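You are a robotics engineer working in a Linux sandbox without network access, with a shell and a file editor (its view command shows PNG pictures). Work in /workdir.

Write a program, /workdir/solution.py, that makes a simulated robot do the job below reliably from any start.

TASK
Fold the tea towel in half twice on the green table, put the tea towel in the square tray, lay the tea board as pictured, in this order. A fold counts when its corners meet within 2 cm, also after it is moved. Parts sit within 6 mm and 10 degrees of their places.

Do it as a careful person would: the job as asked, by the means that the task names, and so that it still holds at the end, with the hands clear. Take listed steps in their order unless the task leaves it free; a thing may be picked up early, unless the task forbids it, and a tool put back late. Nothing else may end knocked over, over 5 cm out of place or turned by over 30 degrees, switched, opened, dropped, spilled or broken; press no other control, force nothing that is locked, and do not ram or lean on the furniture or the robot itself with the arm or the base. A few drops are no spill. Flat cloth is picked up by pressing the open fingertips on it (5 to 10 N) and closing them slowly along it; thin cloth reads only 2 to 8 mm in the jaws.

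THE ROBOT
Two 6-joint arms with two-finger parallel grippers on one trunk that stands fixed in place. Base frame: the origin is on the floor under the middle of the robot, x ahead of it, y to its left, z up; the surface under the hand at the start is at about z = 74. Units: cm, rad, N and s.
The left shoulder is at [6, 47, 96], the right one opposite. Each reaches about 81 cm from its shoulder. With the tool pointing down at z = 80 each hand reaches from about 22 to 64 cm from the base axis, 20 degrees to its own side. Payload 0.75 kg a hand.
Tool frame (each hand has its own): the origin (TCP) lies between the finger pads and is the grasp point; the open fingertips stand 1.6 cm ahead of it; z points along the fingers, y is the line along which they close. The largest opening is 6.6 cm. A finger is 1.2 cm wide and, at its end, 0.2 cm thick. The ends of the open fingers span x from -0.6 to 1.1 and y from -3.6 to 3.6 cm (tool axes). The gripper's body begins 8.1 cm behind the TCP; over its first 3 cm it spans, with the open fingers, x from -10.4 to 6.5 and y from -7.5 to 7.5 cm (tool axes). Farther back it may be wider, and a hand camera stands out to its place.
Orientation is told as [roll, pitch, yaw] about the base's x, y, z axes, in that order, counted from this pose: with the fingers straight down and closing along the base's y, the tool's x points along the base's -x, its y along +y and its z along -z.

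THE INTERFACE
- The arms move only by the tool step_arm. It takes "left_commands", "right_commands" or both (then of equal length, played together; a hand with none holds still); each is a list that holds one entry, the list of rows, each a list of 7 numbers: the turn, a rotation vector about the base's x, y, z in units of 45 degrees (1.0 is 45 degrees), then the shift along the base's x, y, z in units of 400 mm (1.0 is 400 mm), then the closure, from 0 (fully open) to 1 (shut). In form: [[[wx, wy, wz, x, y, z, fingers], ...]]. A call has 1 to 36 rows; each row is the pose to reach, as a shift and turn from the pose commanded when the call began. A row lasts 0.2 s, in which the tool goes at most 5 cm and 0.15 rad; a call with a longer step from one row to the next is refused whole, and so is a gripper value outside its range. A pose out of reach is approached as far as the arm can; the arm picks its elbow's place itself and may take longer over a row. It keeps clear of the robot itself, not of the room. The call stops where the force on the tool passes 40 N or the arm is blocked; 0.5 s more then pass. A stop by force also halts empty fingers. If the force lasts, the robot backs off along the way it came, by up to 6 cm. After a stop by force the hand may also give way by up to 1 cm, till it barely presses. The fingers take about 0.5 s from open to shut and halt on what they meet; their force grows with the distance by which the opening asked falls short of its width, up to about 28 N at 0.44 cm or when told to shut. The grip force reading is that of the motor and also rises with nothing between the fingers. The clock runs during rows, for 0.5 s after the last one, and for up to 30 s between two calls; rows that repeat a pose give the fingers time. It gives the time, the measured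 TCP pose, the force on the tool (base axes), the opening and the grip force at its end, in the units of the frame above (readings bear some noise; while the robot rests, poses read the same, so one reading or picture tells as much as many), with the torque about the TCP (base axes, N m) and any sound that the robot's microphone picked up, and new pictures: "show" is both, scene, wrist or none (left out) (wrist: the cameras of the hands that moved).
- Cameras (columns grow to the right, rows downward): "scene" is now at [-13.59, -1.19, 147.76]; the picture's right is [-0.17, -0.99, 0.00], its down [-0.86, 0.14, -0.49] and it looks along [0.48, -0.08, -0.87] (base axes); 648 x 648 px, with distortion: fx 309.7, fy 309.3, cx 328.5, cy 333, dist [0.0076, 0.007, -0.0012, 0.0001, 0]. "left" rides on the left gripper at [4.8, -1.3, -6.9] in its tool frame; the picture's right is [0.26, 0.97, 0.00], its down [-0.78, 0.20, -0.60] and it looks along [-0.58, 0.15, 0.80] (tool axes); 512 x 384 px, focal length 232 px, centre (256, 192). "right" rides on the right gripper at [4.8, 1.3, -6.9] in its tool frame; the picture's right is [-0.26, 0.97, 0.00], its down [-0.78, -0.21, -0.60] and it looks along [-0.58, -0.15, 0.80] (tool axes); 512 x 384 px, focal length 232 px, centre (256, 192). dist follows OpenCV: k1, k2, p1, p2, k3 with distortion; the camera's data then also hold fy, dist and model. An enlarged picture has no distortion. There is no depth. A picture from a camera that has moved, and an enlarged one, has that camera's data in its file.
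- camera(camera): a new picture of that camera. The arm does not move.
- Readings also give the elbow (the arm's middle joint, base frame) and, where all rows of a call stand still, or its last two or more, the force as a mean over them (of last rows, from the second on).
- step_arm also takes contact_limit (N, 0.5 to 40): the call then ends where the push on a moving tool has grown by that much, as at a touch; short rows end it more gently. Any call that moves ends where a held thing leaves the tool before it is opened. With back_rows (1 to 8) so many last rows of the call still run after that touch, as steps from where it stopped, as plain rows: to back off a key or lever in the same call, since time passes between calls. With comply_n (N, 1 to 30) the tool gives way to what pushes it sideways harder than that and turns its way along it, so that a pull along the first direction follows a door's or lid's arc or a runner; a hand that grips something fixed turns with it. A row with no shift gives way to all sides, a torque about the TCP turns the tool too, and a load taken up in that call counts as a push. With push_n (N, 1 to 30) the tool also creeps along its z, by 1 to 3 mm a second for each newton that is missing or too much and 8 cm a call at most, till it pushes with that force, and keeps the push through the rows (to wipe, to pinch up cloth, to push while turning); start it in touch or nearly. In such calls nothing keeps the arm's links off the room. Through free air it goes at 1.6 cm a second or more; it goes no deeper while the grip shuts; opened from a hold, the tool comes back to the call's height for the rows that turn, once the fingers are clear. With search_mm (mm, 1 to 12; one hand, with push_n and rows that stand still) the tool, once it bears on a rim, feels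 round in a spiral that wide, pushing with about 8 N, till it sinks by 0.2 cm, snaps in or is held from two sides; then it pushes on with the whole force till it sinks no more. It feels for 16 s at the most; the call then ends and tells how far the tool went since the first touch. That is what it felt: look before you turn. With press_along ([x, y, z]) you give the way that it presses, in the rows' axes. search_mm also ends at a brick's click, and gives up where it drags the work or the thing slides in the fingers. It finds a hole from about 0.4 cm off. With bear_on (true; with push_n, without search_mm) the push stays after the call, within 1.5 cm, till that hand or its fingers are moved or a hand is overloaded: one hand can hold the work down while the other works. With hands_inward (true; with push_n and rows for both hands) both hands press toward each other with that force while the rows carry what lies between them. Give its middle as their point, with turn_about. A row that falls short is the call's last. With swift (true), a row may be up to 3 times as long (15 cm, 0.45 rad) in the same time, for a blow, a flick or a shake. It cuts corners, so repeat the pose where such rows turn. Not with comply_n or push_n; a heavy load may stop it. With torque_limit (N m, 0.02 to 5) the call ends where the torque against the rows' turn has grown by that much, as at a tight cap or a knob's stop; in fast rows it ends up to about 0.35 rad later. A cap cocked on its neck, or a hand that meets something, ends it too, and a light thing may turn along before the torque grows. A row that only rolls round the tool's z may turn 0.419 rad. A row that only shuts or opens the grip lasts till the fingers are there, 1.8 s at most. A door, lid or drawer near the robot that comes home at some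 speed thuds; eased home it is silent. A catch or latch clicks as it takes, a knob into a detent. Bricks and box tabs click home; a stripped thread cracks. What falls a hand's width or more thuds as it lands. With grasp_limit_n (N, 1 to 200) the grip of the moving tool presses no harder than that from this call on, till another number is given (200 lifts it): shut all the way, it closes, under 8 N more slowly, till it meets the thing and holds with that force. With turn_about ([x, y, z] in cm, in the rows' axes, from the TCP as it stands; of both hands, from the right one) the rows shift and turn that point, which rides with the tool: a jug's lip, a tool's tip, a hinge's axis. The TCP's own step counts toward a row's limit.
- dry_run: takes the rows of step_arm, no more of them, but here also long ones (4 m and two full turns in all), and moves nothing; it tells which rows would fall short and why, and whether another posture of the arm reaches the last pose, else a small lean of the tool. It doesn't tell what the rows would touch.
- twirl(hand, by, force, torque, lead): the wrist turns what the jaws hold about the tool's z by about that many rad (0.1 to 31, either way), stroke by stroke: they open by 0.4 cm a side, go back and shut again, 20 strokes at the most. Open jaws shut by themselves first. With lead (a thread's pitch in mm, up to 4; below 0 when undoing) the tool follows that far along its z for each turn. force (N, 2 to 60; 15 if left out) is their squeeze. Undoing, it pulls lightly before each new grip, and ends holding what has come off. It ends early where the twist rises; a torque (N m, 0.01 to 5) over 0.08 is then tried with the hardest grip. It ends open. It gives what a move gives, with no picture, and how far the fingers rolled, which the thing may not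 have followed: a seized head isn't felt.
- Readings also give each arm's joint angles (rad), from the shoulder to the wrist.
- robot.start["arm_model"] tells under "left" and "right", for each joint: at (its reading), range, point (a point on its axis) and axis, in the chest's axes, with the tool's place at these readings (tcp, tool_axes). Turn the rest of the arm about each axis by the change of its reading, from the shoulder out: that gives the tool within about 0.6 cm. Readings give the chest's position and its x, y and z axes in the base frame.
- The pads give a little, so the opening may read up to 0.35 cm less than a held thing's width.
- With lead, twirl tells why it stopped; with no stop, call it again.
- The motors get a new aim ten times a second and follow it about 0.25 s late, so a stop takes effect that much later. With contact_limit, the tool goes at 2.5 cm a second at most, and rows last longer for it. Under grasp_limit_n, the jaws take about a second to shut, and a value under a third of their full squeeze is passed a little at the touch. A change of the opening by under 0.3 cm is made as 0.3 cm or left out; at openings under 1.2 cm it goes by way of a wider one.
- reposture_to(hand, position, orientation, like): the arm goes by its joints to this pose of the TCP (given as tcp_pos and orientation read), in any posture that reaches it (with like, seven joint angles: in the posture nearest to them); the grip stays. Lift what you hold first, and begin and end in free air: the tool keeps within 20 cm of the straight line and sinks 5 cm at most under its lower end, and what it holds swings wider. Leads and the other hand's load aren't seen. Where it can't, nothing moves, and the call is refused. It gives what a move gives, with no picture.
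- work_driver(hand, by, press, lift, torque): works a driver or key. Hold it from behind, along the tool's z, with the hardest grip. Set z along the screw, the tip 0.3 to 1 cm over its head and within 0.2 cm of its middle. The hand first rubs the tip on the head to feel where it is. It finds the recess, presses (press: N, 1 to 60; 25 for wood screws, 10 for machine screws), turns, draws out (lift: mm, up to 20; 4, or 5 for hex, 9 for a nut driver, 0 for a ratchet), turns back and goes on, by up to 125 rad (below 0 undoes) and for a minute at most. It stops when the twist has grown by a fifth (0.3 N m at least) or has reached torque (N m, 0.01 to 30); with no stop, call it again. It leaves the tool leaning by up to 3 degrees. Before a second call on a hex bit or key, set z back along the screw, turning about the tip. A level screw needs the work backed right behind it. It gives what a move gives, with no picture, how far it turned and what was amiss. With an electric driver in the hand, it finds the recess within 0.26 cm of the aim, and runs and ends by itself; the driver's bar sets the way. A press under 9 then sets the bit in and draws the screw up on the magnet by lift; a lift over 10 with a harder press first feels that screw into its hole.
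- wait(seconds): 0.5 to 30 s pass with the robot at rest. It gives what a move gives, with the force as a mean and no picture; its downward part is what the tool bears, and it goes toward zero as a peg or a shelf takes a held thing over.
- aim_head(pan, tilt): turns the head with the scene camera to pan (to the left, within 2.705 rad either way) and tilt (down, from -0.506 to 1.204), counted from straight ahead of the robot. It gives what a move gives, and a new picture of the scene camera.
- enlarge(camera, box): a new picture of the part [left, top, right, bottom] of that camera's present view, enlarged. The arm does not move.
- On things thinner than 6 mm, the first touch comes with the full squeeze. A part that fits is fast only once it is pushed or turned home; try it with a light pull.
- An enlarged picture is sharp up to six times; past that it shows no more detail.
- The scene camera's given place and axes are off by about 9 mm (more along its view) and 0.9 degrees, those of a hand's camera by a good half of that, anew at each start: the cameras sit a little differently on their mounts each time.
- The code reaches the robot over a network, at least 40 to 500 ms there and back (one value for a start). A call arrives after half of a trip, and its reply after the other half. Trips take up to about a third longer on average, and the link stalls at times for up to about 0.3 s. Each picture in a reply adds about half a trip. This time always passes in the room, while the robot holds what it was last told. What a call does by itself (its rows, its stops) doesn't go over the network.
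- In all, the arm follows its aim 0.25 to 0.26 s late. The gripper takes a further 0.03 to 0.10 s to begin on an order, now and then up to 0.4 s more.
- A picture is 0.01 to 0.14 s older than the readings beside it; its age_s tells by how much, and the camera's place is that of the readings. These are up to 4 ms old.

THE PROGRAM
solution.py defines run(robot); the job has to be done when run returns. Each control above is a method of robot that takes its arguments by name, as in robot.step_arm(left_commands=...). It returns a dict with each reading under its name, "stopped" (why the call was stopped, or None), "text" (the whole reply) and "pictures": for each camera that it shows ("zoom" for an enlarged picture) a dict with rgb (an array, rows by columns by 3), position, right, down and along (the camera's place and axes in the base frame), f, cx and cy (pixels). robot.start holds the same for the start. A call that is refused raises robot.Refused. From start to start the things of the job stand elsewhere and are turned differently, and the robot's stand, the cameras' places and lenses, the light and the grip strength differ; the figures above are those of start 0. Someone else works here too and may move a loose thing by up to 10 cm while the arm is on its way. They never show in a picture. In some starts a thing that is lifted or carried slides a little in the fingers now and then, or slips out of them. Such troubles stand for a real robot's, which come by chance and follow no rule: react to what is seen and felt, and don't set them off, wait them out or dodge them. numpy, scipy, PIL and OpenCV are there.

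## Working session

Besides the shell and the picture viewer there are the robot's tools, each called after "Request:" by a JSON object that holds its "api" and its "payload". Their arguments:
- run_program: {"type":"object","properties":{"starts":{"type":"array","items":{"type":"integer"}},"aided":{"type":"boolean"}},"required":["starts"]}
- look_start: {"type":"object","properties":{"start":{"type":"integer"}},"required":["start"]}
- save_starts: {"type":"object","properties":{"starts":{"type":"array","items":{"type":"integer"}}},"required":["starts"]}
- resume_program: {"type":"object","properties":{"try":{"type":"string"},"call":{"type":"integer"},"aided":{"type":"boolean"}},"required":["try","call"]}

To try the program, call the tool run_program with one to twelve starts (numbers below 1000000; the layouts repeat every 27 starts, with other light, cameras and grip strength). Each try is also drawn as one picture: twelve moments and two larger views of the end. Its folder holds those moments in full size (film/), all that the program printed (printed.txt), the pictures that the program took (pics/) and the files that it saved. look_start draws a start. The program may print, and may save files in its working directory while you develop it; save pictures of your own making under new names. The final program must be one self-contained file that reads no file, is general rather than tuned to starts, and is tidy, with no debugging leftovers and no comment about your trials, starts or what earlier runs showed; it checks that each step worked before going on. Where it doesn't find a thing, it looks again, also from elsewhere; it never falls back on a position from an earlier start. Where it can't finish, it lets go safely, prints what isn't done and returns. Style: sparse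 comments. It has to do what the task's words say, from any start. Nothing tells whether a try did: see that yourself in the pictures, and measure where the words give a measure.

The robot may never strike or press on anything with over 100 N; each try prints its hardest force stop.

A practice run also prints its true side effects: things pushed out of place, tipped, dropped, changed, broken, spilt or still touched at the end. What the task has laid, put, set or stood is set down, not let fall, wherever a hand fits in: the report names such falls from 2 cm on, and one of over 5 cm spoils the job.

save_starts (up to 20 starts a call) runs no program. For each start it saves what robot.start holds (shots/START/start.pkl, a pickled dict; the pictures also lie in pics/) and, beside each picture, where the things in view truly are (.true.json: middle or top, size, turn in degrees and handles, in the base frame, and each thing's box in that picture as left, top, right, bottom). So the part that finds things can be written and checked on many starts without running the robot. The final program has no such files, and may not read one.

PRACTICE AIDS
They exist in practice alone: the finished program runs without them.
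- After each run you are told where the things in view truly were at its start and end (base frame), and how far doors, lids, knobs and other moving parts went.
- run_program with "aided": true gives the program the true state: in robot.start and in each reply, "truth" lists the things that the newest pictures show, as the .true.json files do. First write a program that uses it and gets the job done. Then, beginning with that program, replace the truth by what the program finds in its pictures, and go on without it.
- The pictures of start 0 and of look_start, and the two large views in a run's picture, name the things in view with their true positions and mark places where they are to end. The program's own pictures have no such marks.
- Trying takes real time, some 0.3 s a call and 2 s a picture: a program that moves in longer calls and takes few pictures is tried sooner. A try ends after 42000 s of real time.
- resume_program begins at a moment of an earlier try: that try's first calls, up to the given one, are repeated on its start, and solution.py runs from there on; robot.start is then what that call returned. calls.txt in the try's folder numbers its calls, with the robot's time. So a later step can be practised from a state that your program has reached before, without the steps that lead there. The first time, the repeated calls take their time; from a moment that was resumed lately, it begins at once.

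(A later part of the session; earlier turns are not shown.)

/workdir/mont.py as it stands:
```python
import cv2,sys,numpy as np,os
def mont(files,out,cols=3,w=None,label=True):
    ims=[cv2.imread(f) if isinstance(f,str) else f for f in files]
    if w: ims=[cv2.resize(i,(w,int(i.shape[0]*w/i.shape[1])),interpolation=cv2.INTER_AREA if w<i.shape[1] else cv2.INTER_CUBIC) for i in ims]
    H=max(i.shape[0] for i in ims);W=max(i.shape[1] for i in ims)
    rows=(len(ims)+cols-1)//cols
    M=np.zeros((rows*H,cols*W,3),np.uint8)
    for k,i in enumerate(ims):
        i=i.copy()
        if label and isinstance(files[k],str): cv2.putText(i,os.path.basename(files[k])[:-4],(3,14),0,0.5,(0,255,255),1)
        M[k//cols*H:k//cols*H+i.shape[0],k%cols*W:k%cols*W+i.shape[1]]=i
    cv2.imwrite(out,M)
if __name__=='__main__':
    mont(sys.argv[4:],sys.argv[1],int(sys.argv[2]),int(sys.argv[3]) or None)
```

View /workdir/pics/a.png

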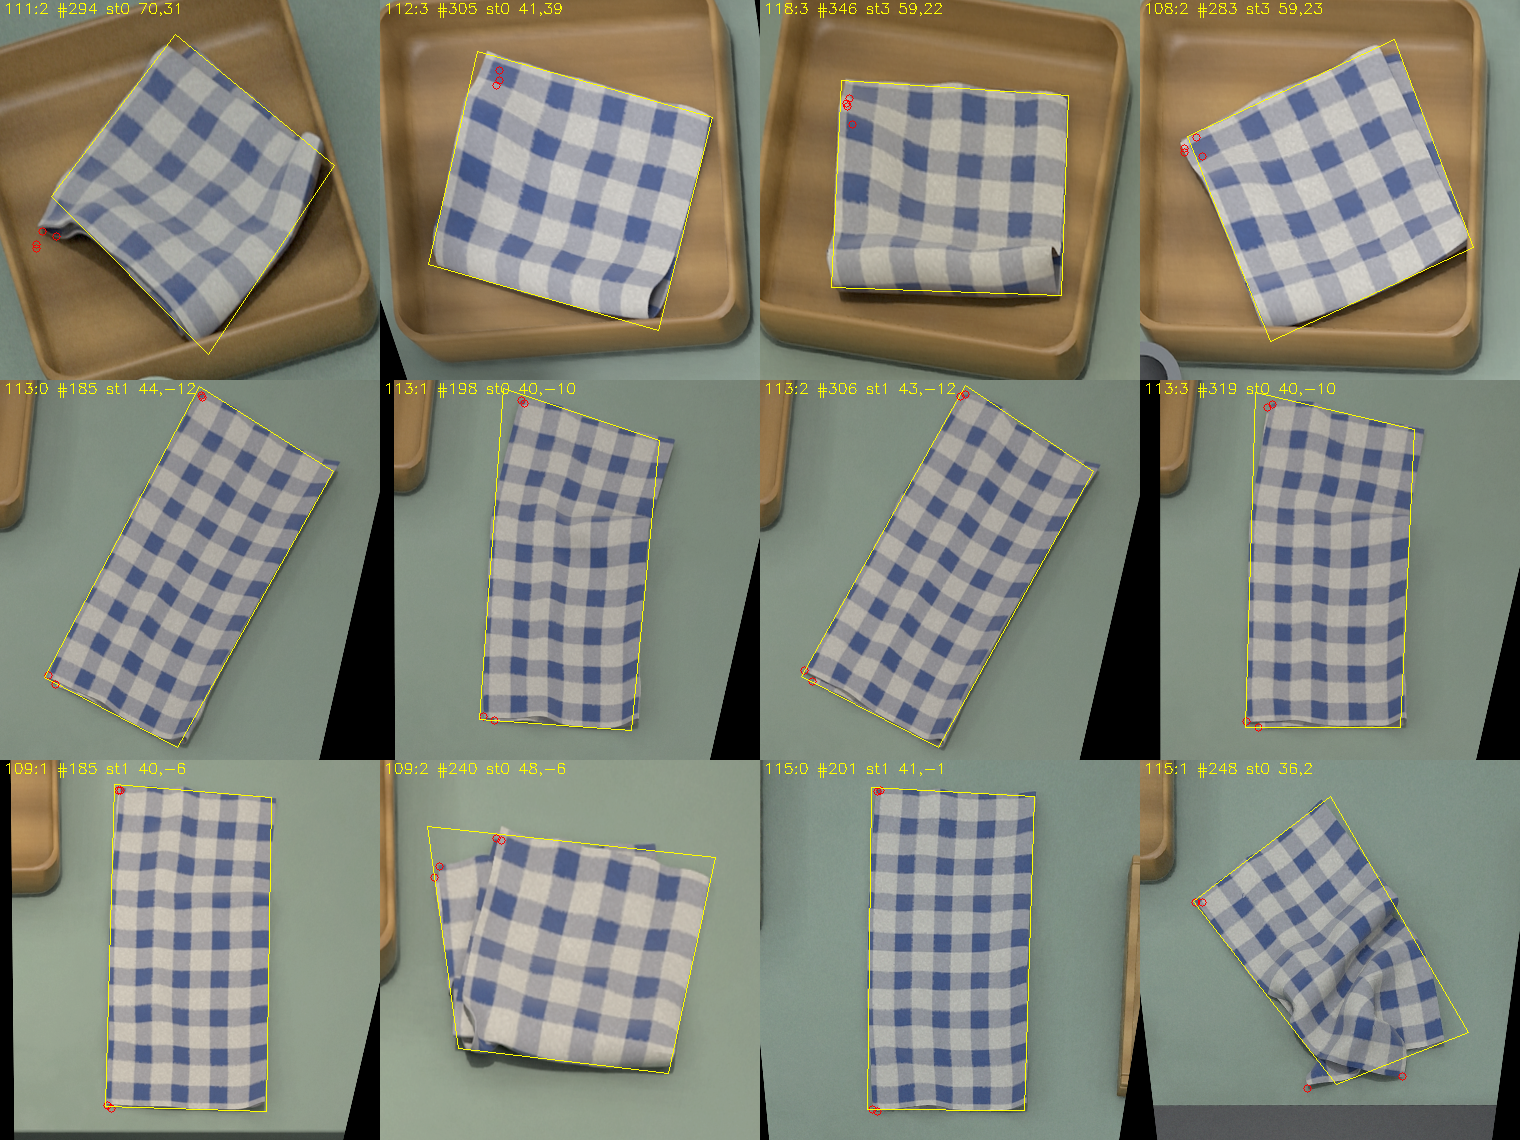

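```bash
cd /workdir; for s in 109 115 118; do echo "== $s"; awk '/>>> fold1/{f=1} f' runs/088_start$s/log.txt | grep -vE "SNAP|STATE|area" | awk '{print} /fold_again/{n++} n==(('$s'==115)?1:('$s'==118)?1:2){exit}' | cut -c1-260; done
```

```text
== 109
>>> fold1 stage 1 0.5 T-A [0.3 0.4] U-B [ 0.  -0.1]
   turning inf [[33.3, -0.1], [30.4, -13.8], [58.0, -20.4], [61.5, -6.7]] None
   turning 2.0 [[25.7, 0.5], [25.7, -13.8], [54.2, -13.8], [54.2, 0.5]] [('l', 0.73, 0.7, 0.75, np.float64(-1.57), np.float64(-1.77), [0.0, 0.0, 0.0, 0.0]), ('r', 0.73, 0.75, 0.75, np.float64(1.57), np.float64(1.61), [0.0, 0.0, 0.0, 0.0])]
   slide [('left', array([35.64, -6.58]), np.float64(0.38), array([-6.37,  1.19])), ('right', array([ 52.55, -11.81]), np.float64(0.21), array([-5.62,  5.17]))]
      press [-0.29  0.44  0.33] [-0.26 -0.3   0.3 ]
#173-180 t=361.1 rt=2164 shift [[ 33.29  -0.15]
 [ 30.36 -13.82]
 [ 58.04 -20.37]
 [ 61.5   -6.65]] [40.   -6.65] -> True
#173-180 t=361.1 rt=2164 fold_again  1 -> None
   @ stage 1 A(26.1,0.5,z0.1) T(26.3,0.9,z0.1) U(54.5,-0.3,z0.3) B(54.5,-0.1,z0.1) [ 0.2 13.8 -0.1 14.5] 0.5 0.8 ev 0.82 corners [[26.3, 1.0], [25.9, -13.4], [54.0, -13.8], [55.1, 0.3]]
>>> fold2 stage 1 0.4 T-A [0.2 0.4] U-B [ 0.  -0.2]
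   turning 2.1 [[26.3, 0.8], [25.9, -13.3], [54.0, -14.2], [55.0, -0.1]] [('l', 0.65, 0.7, 0.75, np.float64(-1.6), np.float64(-1.64), [0.0, 0.0, 0.1, 0.0]), ('r', 0.73, 0.75, 0.75, np.float64(1.54), np.float64(1.58), [0.0, 0.0, 0.0, 0.0])]
   turning 2.0 [[25.7, 0.5], [25.7, -13.8], [54.2, -13.8], [54.2, 0.5]] [('l', 0.73, 0.7, 0.75, np.float64(-1.57), np.float64(-1.77), [0.0, 0.0, 0.0, 0.0]), ('r', 0.73, 0.75, 0.75, np.float64(1.57), np.float64(1.61), [0.0, 0.0, 0.0, 0.0])]
      press [-0.09  0.1   0.51] [-0.24 -0.32  0.47]
      press [-0.24 -0.15  0.51]
   @ rise jaws 4.77 4.71 tips [40.4 -1.7  3.2] [ 39.9 -11.5   4. ] A(27.0,0.5,z0.1) T(27.2,0.8,z0.2) U(53.8,0.2,z0.3) B(53.8,0.4,z0.1)
      press [-0.16  0.19  0.55] [-0.24 -0.5   0.56]
      press [-0.34 -0.28  0.55]
   @ in jaws 3.88 3.82 tips [40.  -3.2  1.5] [ 39.6 -10.    1.6] A(26.9,0.5,z0.1) T(27.1,0.9,z0.2) U(53.6,0.3,z0.3) B(53.6,0.4,z0.1)
   jaws [0.38]
   @ took jaws 0.38 3.82 tips [40.4 -2.   0.7] [39.7 -9.9  1.7] A(27.5,1.3,z0.1) T(27.6,1.8,z0.2) U(54.0,0.4,z0.1) B(53.7,0.6,z0.1)
   jaws [0.3]
   @ took jaws 0.42 0.3 tips [40.4 -1.9  0.5] [ 28.7 -10.2   0.7] A(27.4,1.6,z0.1) T(27.6,2.0,z0.2) U(54.1,0.4,z0.1) B(53.7,0.6,z0.1)
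   jaws [0.25]
   @ took jaws 0.25 0.34 tips [28.7 -1.   0.7] [ 28.6 -10.4   0.5] A(24.4,-1.4,z0.1) T(25.0,-0.4,z0.2) U(52.1,2.4,z0.1) B(51.4,2.6,z0.1)
#186-227 t=428.6 rt=2909 take_end {'left': Page(gather=Grip(xy=array([40.57, -1.51]), yaw=np.f [[ 26.28   0.84]
 [ 25.92 -13.3 ]
 [ 53.97 -14.21]
 [ 54.97  -0.06]] 0.20 -> ({'right': array([ 28.66, -10.22]), 'left': array([28.75, -1.,[[ 26.95   1.78]
 [ 26.59 -12.36]
 [ 53.97 -14.21]
 [ 54.97  -0.06]])
   @ aim left [[26.54, 1.81], [26.17, -12.33], [52.92, -14.14], [53.92, 0.01]] start [28.75 -1.03] grip [29.   -1.74] end [50.64 -2.01 75.6 ]
   @ aim right [[26.54, 1.81], [26.17, -12.33], [52.92, -14.14], [53.92, 0.01]] start [ 28.66 -10.22] grip [ 28.78 -11.49] end [ 49.85 -12.16  75.6 ]
   @ land jaws 0.25 0.27 tips [50.8 -2.1  1.6] [ 49.9 -12.1   1.5] A(53.4,-4.4,z3.7) T(53.7,-3.1,z2.9) U(52.9,2.4,z0.1) B(52.2,2.7,z0.1)
#186-235 t=450.4 rt=3179 fold_again  2 -> None
== 115
>>> fold1 stage 1 0.5 T-A [0.1 0.4] U-B [-0.1  0.3]
   turning 2.2 [[26.9, 5.9], [26.9, -7.9], [55.0, -8.6], [55.7, 5.7]] [('l', 0.65, 0.7, 0.75, np.float64(-1.58), np.float64(-1.62), [0.0, 0.0, 0.1, 0.0]), ('r', 0.65, 0.75, 0.75, np.float64(1.55), np.float64(1.59), [0.0, 0.0, 0.1, 0.0])]
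   turning 2.2 [[26.6, 6.2], [26.6, -8.0], [55.1, -8.0], [55.1, 6.2]] [('l', 0.65, 0.7, 0.75, np.float64(-1.57), np.float64(-1.61), [0.0, 0.0, 0.1, 0.0]), ('r', 0.65, 0.75, 0.75, np.float64(1.57), np.float64(1.61), [0.0, 0.0, 0.1, 0.0])]
      press [-0.18  0.17  0.47] [ 0.09 -0.16  0.6 ]
   @ rise jaws 4.77 4.81 tips [41.2  3.6  3.7] [40.9 -6.4  3.3] A(27.9,5.5,z0.1) T(27.9,5.7,z0.4) U(54.8,5.7,z0.2) B(54.9,5.4,z0.1)
      press [-0.4   0.39  0.46] [-0.18 -0.26  0.7 ]
      press [-0.22  0.31  0.47]
   @ in jaws 3.76 3.92 tips [40.7  2.   1.4] [40.9 -4.7  1.7] A(27.8,5.6,z0.1) T(28.0,5.8,z0.4) U(54.5,5.8,z0.2) B(54.6,5.5,z0.1)
   jaws [0.53]
   @ took jaws 0.53 3.92 tips [40.9  3.2  0.6] [40.8 -4.6  1.7] A(28.1,5.9,z0.1) T(28.2,6.0,z0.4) U(54.5,6.3,z0.2) B(54.2,5.8,z0.1)
   jaws [0.32]
   @ took jaws 0.55 0.32 tips [40.9  3.4  0.5] [29.4 -5.3  0.8] A(28.1,6.3,z0.1) T(28.1,6.4,z0.4) U(54.5,6.3,z0.2) B(54.2,5.8,z0.1)
>>> jaws [0.85]
   @ took jaws 0.85 0.26 tips [29.4  3.6  0.6] [29.3 -5.3  0.9] A(23.7,3.8,z0.8) T(25.2,-4.6,z0.1) U(40.1,13.9,z0.2) B(40.1,13.4,z0.1)
#202-239 t=430.1 rt=2797 take_end {'left': Page(gather=Grip(xy=array([41.27,  3.87]), yaw=np.f [[26.91  5.88]
 [26.86 -7.9 ]
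 [54.98 -8.59]
 [55.66  5.66]] 0.20 -> None
#202-243 t=439.4 rt=2864 fold_again  1 -> None
== 118
>>> fold1 stage 1 0.7 T-A [0.5 0.5] U-B [ 0.3 -0.1]
   turning 2.6 [[28.5, 3.8], [28.6, -10.4], [57.4, -10.4], [57.3, 3.8]] [('l', 0.65, 0.7, 0.75, np.float64(-1.57), np.float64(-1.61), [0.0, 0.0, 0.1, 0.0]), ('r', 0.73, 0.75, 0.75, np.float64(1.57), np.float64(1.61), [0.0, 0.0, 0.1, 0.0])]
   turning 0.6 [[26.6, 7.6], [26.6, -6.6], [55.1, -6.6], [55.1, 7.6]] [('l', 0.73, 0.75, 0.75, np.float64(-1.57), np.float64(-1.61), [0.0, 0.0, 0.0, 0.0]), ('r', 0.73, 0.75, 0.75, np.float64(1.57), np.float64(1.61), [0.0, 0.0, 0.0, 0.0])]
      press [0.06 0.17 0.5 ] [-0.12 -0.07  0.56]
   @ rise jaws 4.99 4.99 tips [42.6  1.8  3.3] [42.8 -8.3  3.4] A(29.3,3.3,z0.1) T(29.8,3.8,z0.3) U(56.5,3.7,z0.1) B(56.1,3.8,z0.1)
      press [-0.26  0.12  0.5 ] [-0.46 -0.5   0.61]
      press [-0.36  0.63  0.48] [-0.27 -0.4   0.61]
      press [-0.15  0.42  0.49]
   @ in jaws 3.82 3.82 tips [42.4 -0.   1.5] [42.6 -6.9  1.6] A(29.1,3.3,z0.1) T(29.7,3.8,z0.2) U(56.4,3.8,z0.1) B(56.0,3.9,z0.1)
>>> jaws [0.9]
   @ took jaws 0.9 3.82 tips [43.   1.7  0.5] [42.7 -6.8  1.7] A(29.3,3.8,z0.1) T(29.8,4.1,z0.3) U(57.3,3.5,z0.2) B(56.8,3.7,z0.1)
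#203-232 t=398.1 rt=2285 take_end {'left': Page(gather=Grip(xy=array([42.9 ,  1.89]), yaw=np.f [[ 28.49   3.82]
 [ 28.61 -10.4 ]
 [ 57.36 -10.44]
 [ 57.33   3.75]] 0.20 -> None
#203-236 t=406.9 rt=2338 fold_again  1 -> None
```

```bash
cd /workdir; cat d24.py; ls runs/088_start109/s2[0-4]*.png runs/088_start109/s19*.png runs/088_start115/s2[0-4]*.png | sed 's/.*\///' | tr '\n' ' '
```

```text
import glob,cv2,os,sys,numpy as np
from mont import mont
d='runs/'+sys.argv[1]; lo,hi=int(sys.argv[2]),int(sys.argv[3]); W=int(os.environ.get('W',300))
num=lambda f:int(os.path.basename(f)[1:].split('_')[0].split('.')[0])
ims=[]
for f in sorted(glob.glob(d+'/s[0-9]*.png'),key=num):
    if not lo<=num(f)<=hi or 'riseR' in f or 'inR' in f: continue
    im=cv2.imread(f)
    if f.endswith('L.png'): im=np.uint8(255*(im[::-1,::-1]/255)**.5)
    im=cv2.resize(im,(W,W),interpolation=cv2.INTER_AREA); cv2.putText(im,os.path.basename(f),(5,16),0,.55,(0,255,255),2); ims.append(im)
mont(ims,'pics/a.png',int(os.environ.get('C',4)))
s197_rise.png s198_riseL.png s199_riseR.png s210_in.png s211_inL.png s212_inR.png s214_took.png s215_tookL.png s216.png s220_took.png s221_tookL.png s222.png s226_took.png s227_tookL.png s228.png s231_land.png s240.png s246.png s201.png s209_rise.png s210_riseL.png s211_riseR.png s222_in.png s223_inL.png s224_inR.png s226_took.png s227_tookL.png s228.png s232_took.png s233_tookL.png s234.png s238_took.png s239_tookL.png s248.png 
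```

```bash
cd /workdir; python3 - <<'E'
import cv2,numpy as np,os
from mont import mont
ims=[]
for s,fs in ((109,'s211_inL s214_took s221_tookL s222 s226_took'),(115,'s223_inL s227_tookL s233_tookL s234 s238_took'),(118,None)):
    d=f'runs/088_start{s}/'
    if fs is None: fs=' '.join(f[:-4] for f in sorted(os.listdir(d)) if f.startswith('s2') and f.endswith('.png') and 209<int(f[1:4])<240 and 'R' not in f); fs=' '.join(fs.split()[1:6])
    for f in fs.split():
        im=cv2.imread(d+f+'.png')
        if f.endswith('L'): im=np.uint8(255*(im[::-1,::-1]/255)**.5)
        im=cv2.resize(im,(330,330),interpolation=cv2.INTER_AREA); cv2.putText(im,f'{s} {f}',(5,16),0,.55,(0,255,255),2); ims.append(im)
mont(ims,'pics/a.png',5)
E
for s in 108 110 111 112 116 117 118; do echo "== $s"; grep -E "@ (took|in )" runs/088_start$s/log.txt | cut -c6-170; done
```

```text
== 108
in jaws 3.86 3.94 tips [40.3  1.1  1.6] [40.6 -5.8  1.6] A(26.9,4.2,z0.1) T(27.2,4.6,z0.1) U(54.2,4.8,z0.3) B(54.2,5.2,z0.1)
took jaws 0.39 3.94 tips [40.6  2.5  0.6] [40.5 -5.5  1.6] A(26.8,4.3,z0.1) T(27.2,4.7,z0.1) U(54.7,4.6,z0.2) B(54.5,5.1,z0.1)
took jaws 0.35 0.27 tips [40.5  2.6  0.5] [29.2 -7.1  0.7] A(26.7,4.6,z0.1) T(27.0,4.7,z0.2) U(54.7,4.6,z0.2) B(54.6,5.1,z0.1)
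took jaws 0.23 0.27 tips [28.2  2.   0.5] [29.1 -7.1  0.7] A(26.6,3.7,z1.8) T(27.1,4.0,z2.2) U(54.8,4.6,z0.2) B(54.6,5.1,z0.1)
== 110
in jaws 3.88 3.82 tips [40.9  2.6  1.6] [41.1 -4.2  1.6] A(27.9,5.9,z0.1) T(28.1,6.2,z0.4) U(54.8,6.0,z0.3) B(55.1,6.0,z0.1)
took jaws 0.34 3.82 tips [41.3  3.9  0.6] [41.1 -4.1  1.6] A(27.8,6.3,z0.1) T(27.9,6.5,z0.4) U(55.2,6.0,z0.2) B(55.0,6.1,z0.1)
took jaws 0.34 0.22 tips [41.3  4.   0.6] [29.9 -5.3  0.7] A(27.8,6.6,z0.1) T(27.8,6.5,z0.4) U(55.2,6.0,z0.2) B(55.0,6.1,z0.1)
took jaws 0.28 0.22 tips [29.5  4.1  0.7] [29.8 -5.3  0.7] A(27.4,5.8,z1.8) T(27.7,6.0,z2.3) U(55.0,6.2,z0.2) B(54.9,6.3,z0.1)
== 111
in jaws 3.83 3.89 tips [41.1  2.8  1.4] [41.2 -4.2  1.7] A(27.7,6.2,z0.1) T(27.8,6.8,z0.3) U(54.8,6.4,z0.2) B(54.8,5.9,z0.1)
took jaws 0.27 3.89 tips [41.2  4.1  0.3] [41.2 -4.1  1.7] A(27.5,6.3,z0.1) T(27.5,6.9,z0.3) U(55.0,6.3,z0.2) B(54.6,6.0,z0.1)
took jaws 0.27 0.35 tips [41.2  4.1  0.3] [29.6 -5.1  0.7] A(27.5,6.7,z0.1) T(27.4,6.9,z0.3) U(55.0,6.3,z0.2) B(54.6,6.0,z0.1)
took jaws 0.27 0.41 tips [29.3  4.2  0.6] [29.5 -5.3  0.5] A(27.2,5.9,z1.9) T(27.4,6.0,z2.4) U(55.3,6.1,z0.2) B(54.8,5.9,z0.1)
== 112
in jaws 3.82 3.9 tips [39.9  8.3  1.6] [39.9  1.3  1.7] A(27.1,11.6,z0.1) T(27.1,12.1,z0.2) U(53.7,10.9,z0.3) B(53.9,11.5,z0.1)
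took jaws 0.36 3.9 tips [40.2  9.7  0.7] [39.9  1.4  1.7] A(27.2,12.1,z0.1) T(27.2,12.6,z0.4) U(53.8,11.2,z0.3) B(53.8,11.6,z0.1)
took jaws 0.38 0.25 tips [40.1  9.7  0.6] [28.7  1.1  1. ] A(27.3,12.9,z0.1) T(27.2,13.2,z0.3) U(53.8,11.2,z0.3) B(53.8,11.6,z0.1)
took jaws 0.27 0.25 tips [28.5 10.3  0.6] [28.7  1.1  1. ] A(26.2,12.1,z1.4) T(26.3,12.3,z2.3) U(53.7,11.5,z0.3) B(53.7,11.9,z0.1)
== 116
in jaws 3.94 3.81 tips [41.7 -0.4  1.5] [42.  -7.   1.7] A(28.7,2.6,z0.1) T(28.8,3.1,z0.2) U(55.1,3.5,z0.3) B(55.7,3.9,z0.1)
took jaws 0.3 3.81 tips [42.   0.5  0.7] [41.9 -7.   1.6] A(28.8,2.7,z0.1) T(28.8,3.0,z0.2) U(55.1,3.5,z0.3) B(55.3,3.9,z0.1)
took jaws 0.3 0.24 tips [42.   0.7  0.7] [30.6 -8.8  0.6] A(28.8,2.7,z0.1) T(28.6,2.9,z0.2) U(55.1,3.5,z0.3) B(55.4,3.9,z0.1)
took jaws 0.24 0.24 tips [30.3 -0.   0.4] [30.5 -8.8  0.6] A(28.2,1.7,z1.8) T(28.5,1.7,z2.3) U(55.4,3.5,z0.3) B(55.7,3.9,z0.1)
== 117
in jaws 3.89 3.83 tips [39.9 -2.9  1.5] [40.2 -9.7  1.7] A(27.6,0.1,z0.1) T(27.5,1.1,z0.1) U(54.1,1.2,z0.2) B(54.4,0.8,z0.1)
took jaws 0.29 3.83 tips [40.5 -1.6  0.7] [40.3 -9.6  1.8] A(27.9,0.7,z0.1) T(27.8,1.6,z0.1) U(54.7,1.0,z0.2) B(54.9,0.8,z0.1)
took jaws 0.31 0.34 tips [40.5 -1.4  0.5] [ 29.6 -10.4   0.6] A(28.0,0.9,z0.1) T(27.7,1.6,z0.2) U(54.8,1.0,z0.2) B(54.9,0.8,z0.1)
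took jaws 0.23 0.39 tips [29.2 -1.2  0.7] [ 29.5 -10.5   0.5] A(27.5,0.3,z1.8) T(27.7,0.7,z2.7) U(55.0,0.9,z0.2) B(55.2,0.7,z0.1)
== 118
in jaws 3.82 3.82 tips [42.4 -0.   1.5] [42.6 -6.9  1.6] A(29.1,3.3,z0.1) T(29.7,3.8,z0.2) U(56.4,3.8,z0.1) B(56.0,3.9,z0.1)
took jaws 0.9 3.82 tips [43.   1.7  0.5] [42.7 -6.8  1.7] A(29.3,3.8,z0.1) T(29.8,4.1,z0.3) U(57.3,3.5,z0.2) B(56.8,3.7,z0.1)
in jaws 3.82 3.82 tips [43.1  0.4  1.5] [43.2 -6.8  1.6] A(29.9,3.7,z0.1) T(30.3,3.8,z0.3) U(57.2,3.5,z0.2) B(56.6,3.7,z0.1)
took jaws 0.27 3.82 tips [43.4  1.4  0.7] [43.1 -6.6  1.6] A(30.7,4.4,z0.1) T(30.6,4.4,z0.3) U(57.6,3.4,z0.1) B(56.7,3.7,z0.1)
took jaws 0.27 0.23 tips [43.4  1.5  0.7] [32.2 -7.4  0.8] A(30.8,4.7,z0.1) T(30.6,4.6,z0.3) U(57.5,3.5,z0.1) B(56.7,3.8,z0.1)
took jaws 0.27 0.23 tips [31.9  1.6  0.6] [32.2 -7.4  0.8] A(28.5,3.0,z0.7) T(29.5,3.4,z1.9) U(57.0,4.1,z0.2) B(56.1,4.5,z0.1)
```

View /workdir/pics/a.png

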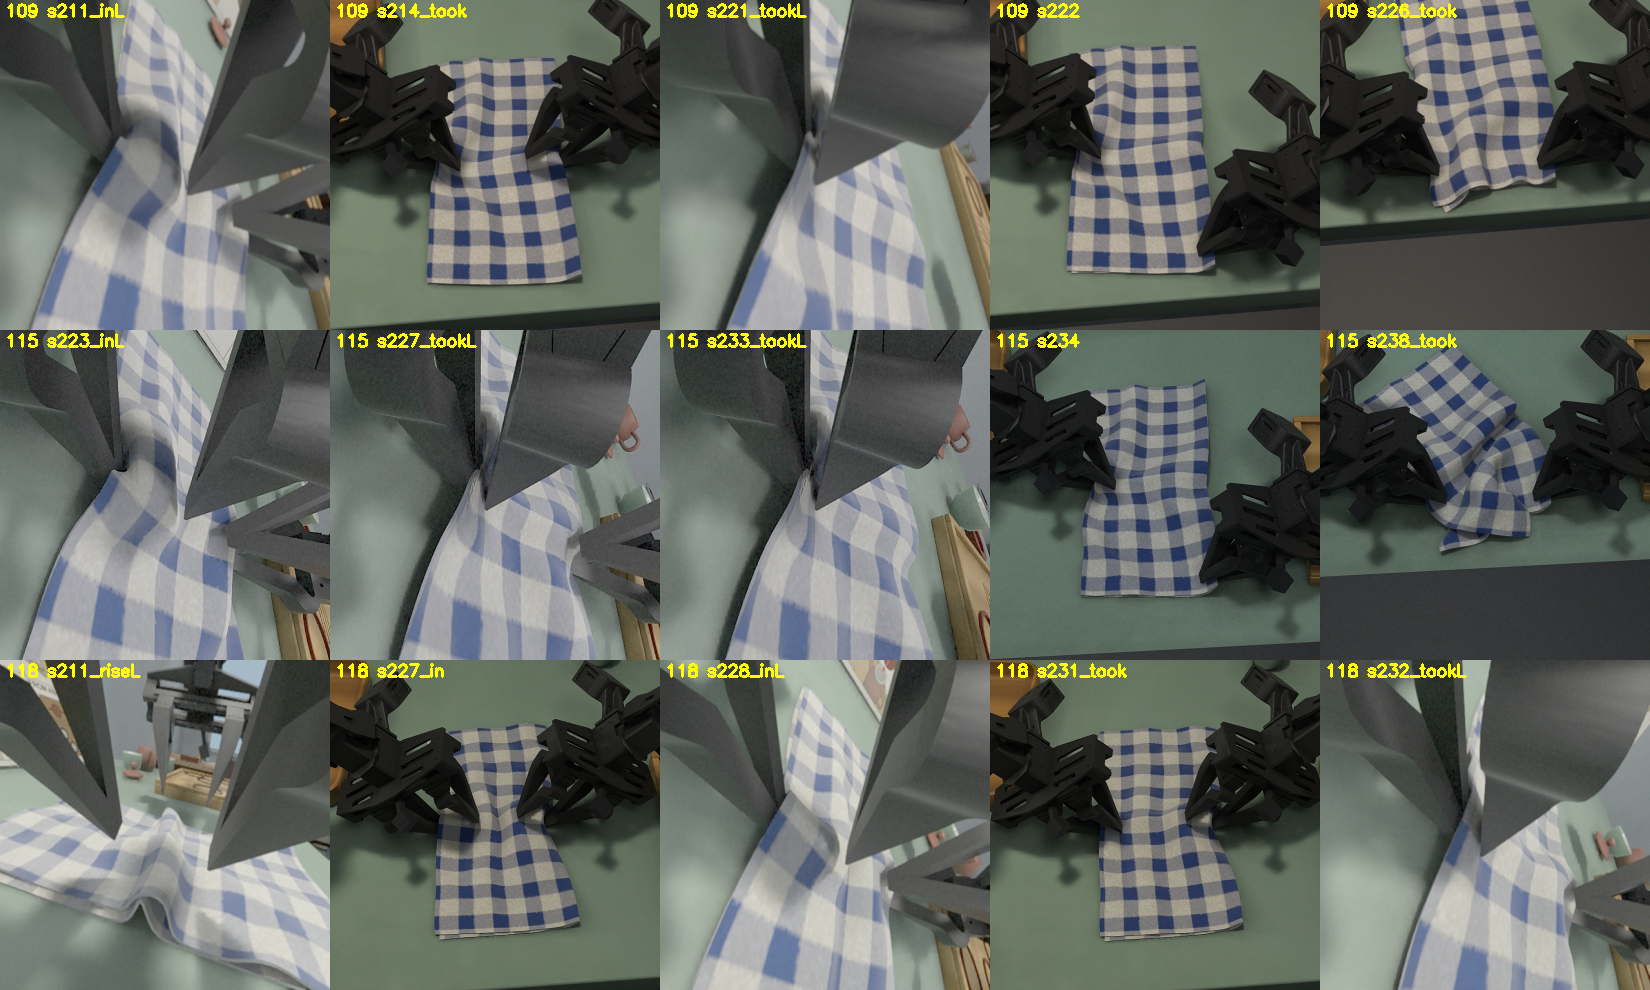

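```bash
cd /workdir; python3 - <<'E'
import cv2,numpy as np,os,glob
from mont import mont
rows=[[],[],[]]
for s,k in ((109,0),(115,0),(118,0),(118,1),(108,0),(112,0),(110,0),(111,0),(116,0),(117,0)):
    d=f'runs/088_start{s}/'; i=sorted(glob.glob(d+'s*_inL.png'))[k]; r=sorted(glob.glob(d+'s*_riseL.png'))[k]; t=[f for f in sorted(glob.glob(d+'s*_tookL.png')) if f>i][0]
    for row,f in zip(rows,(r,i,t)):
        im=cv2.imread(f); im=np.uint8(255*(im[::-1,::-1]/255)**.5); h,w=im.shape[:2]; im=im[h//5:h*9//10,w//6:w*7//10+10]
        im=cv2.resize(im,(300,290),interpolation=cv2.INTER_AREA); cv2.putText(im,f'{s} {k} {f[-9:-4]}',(5,16),0,.55,(0,255,255),2); row.append(im)
mont([im for h in (0,5) for row in rows[:2] for im in row[h:h+5]],'pics/a.png',5)
E
```

```text
(no output)
```

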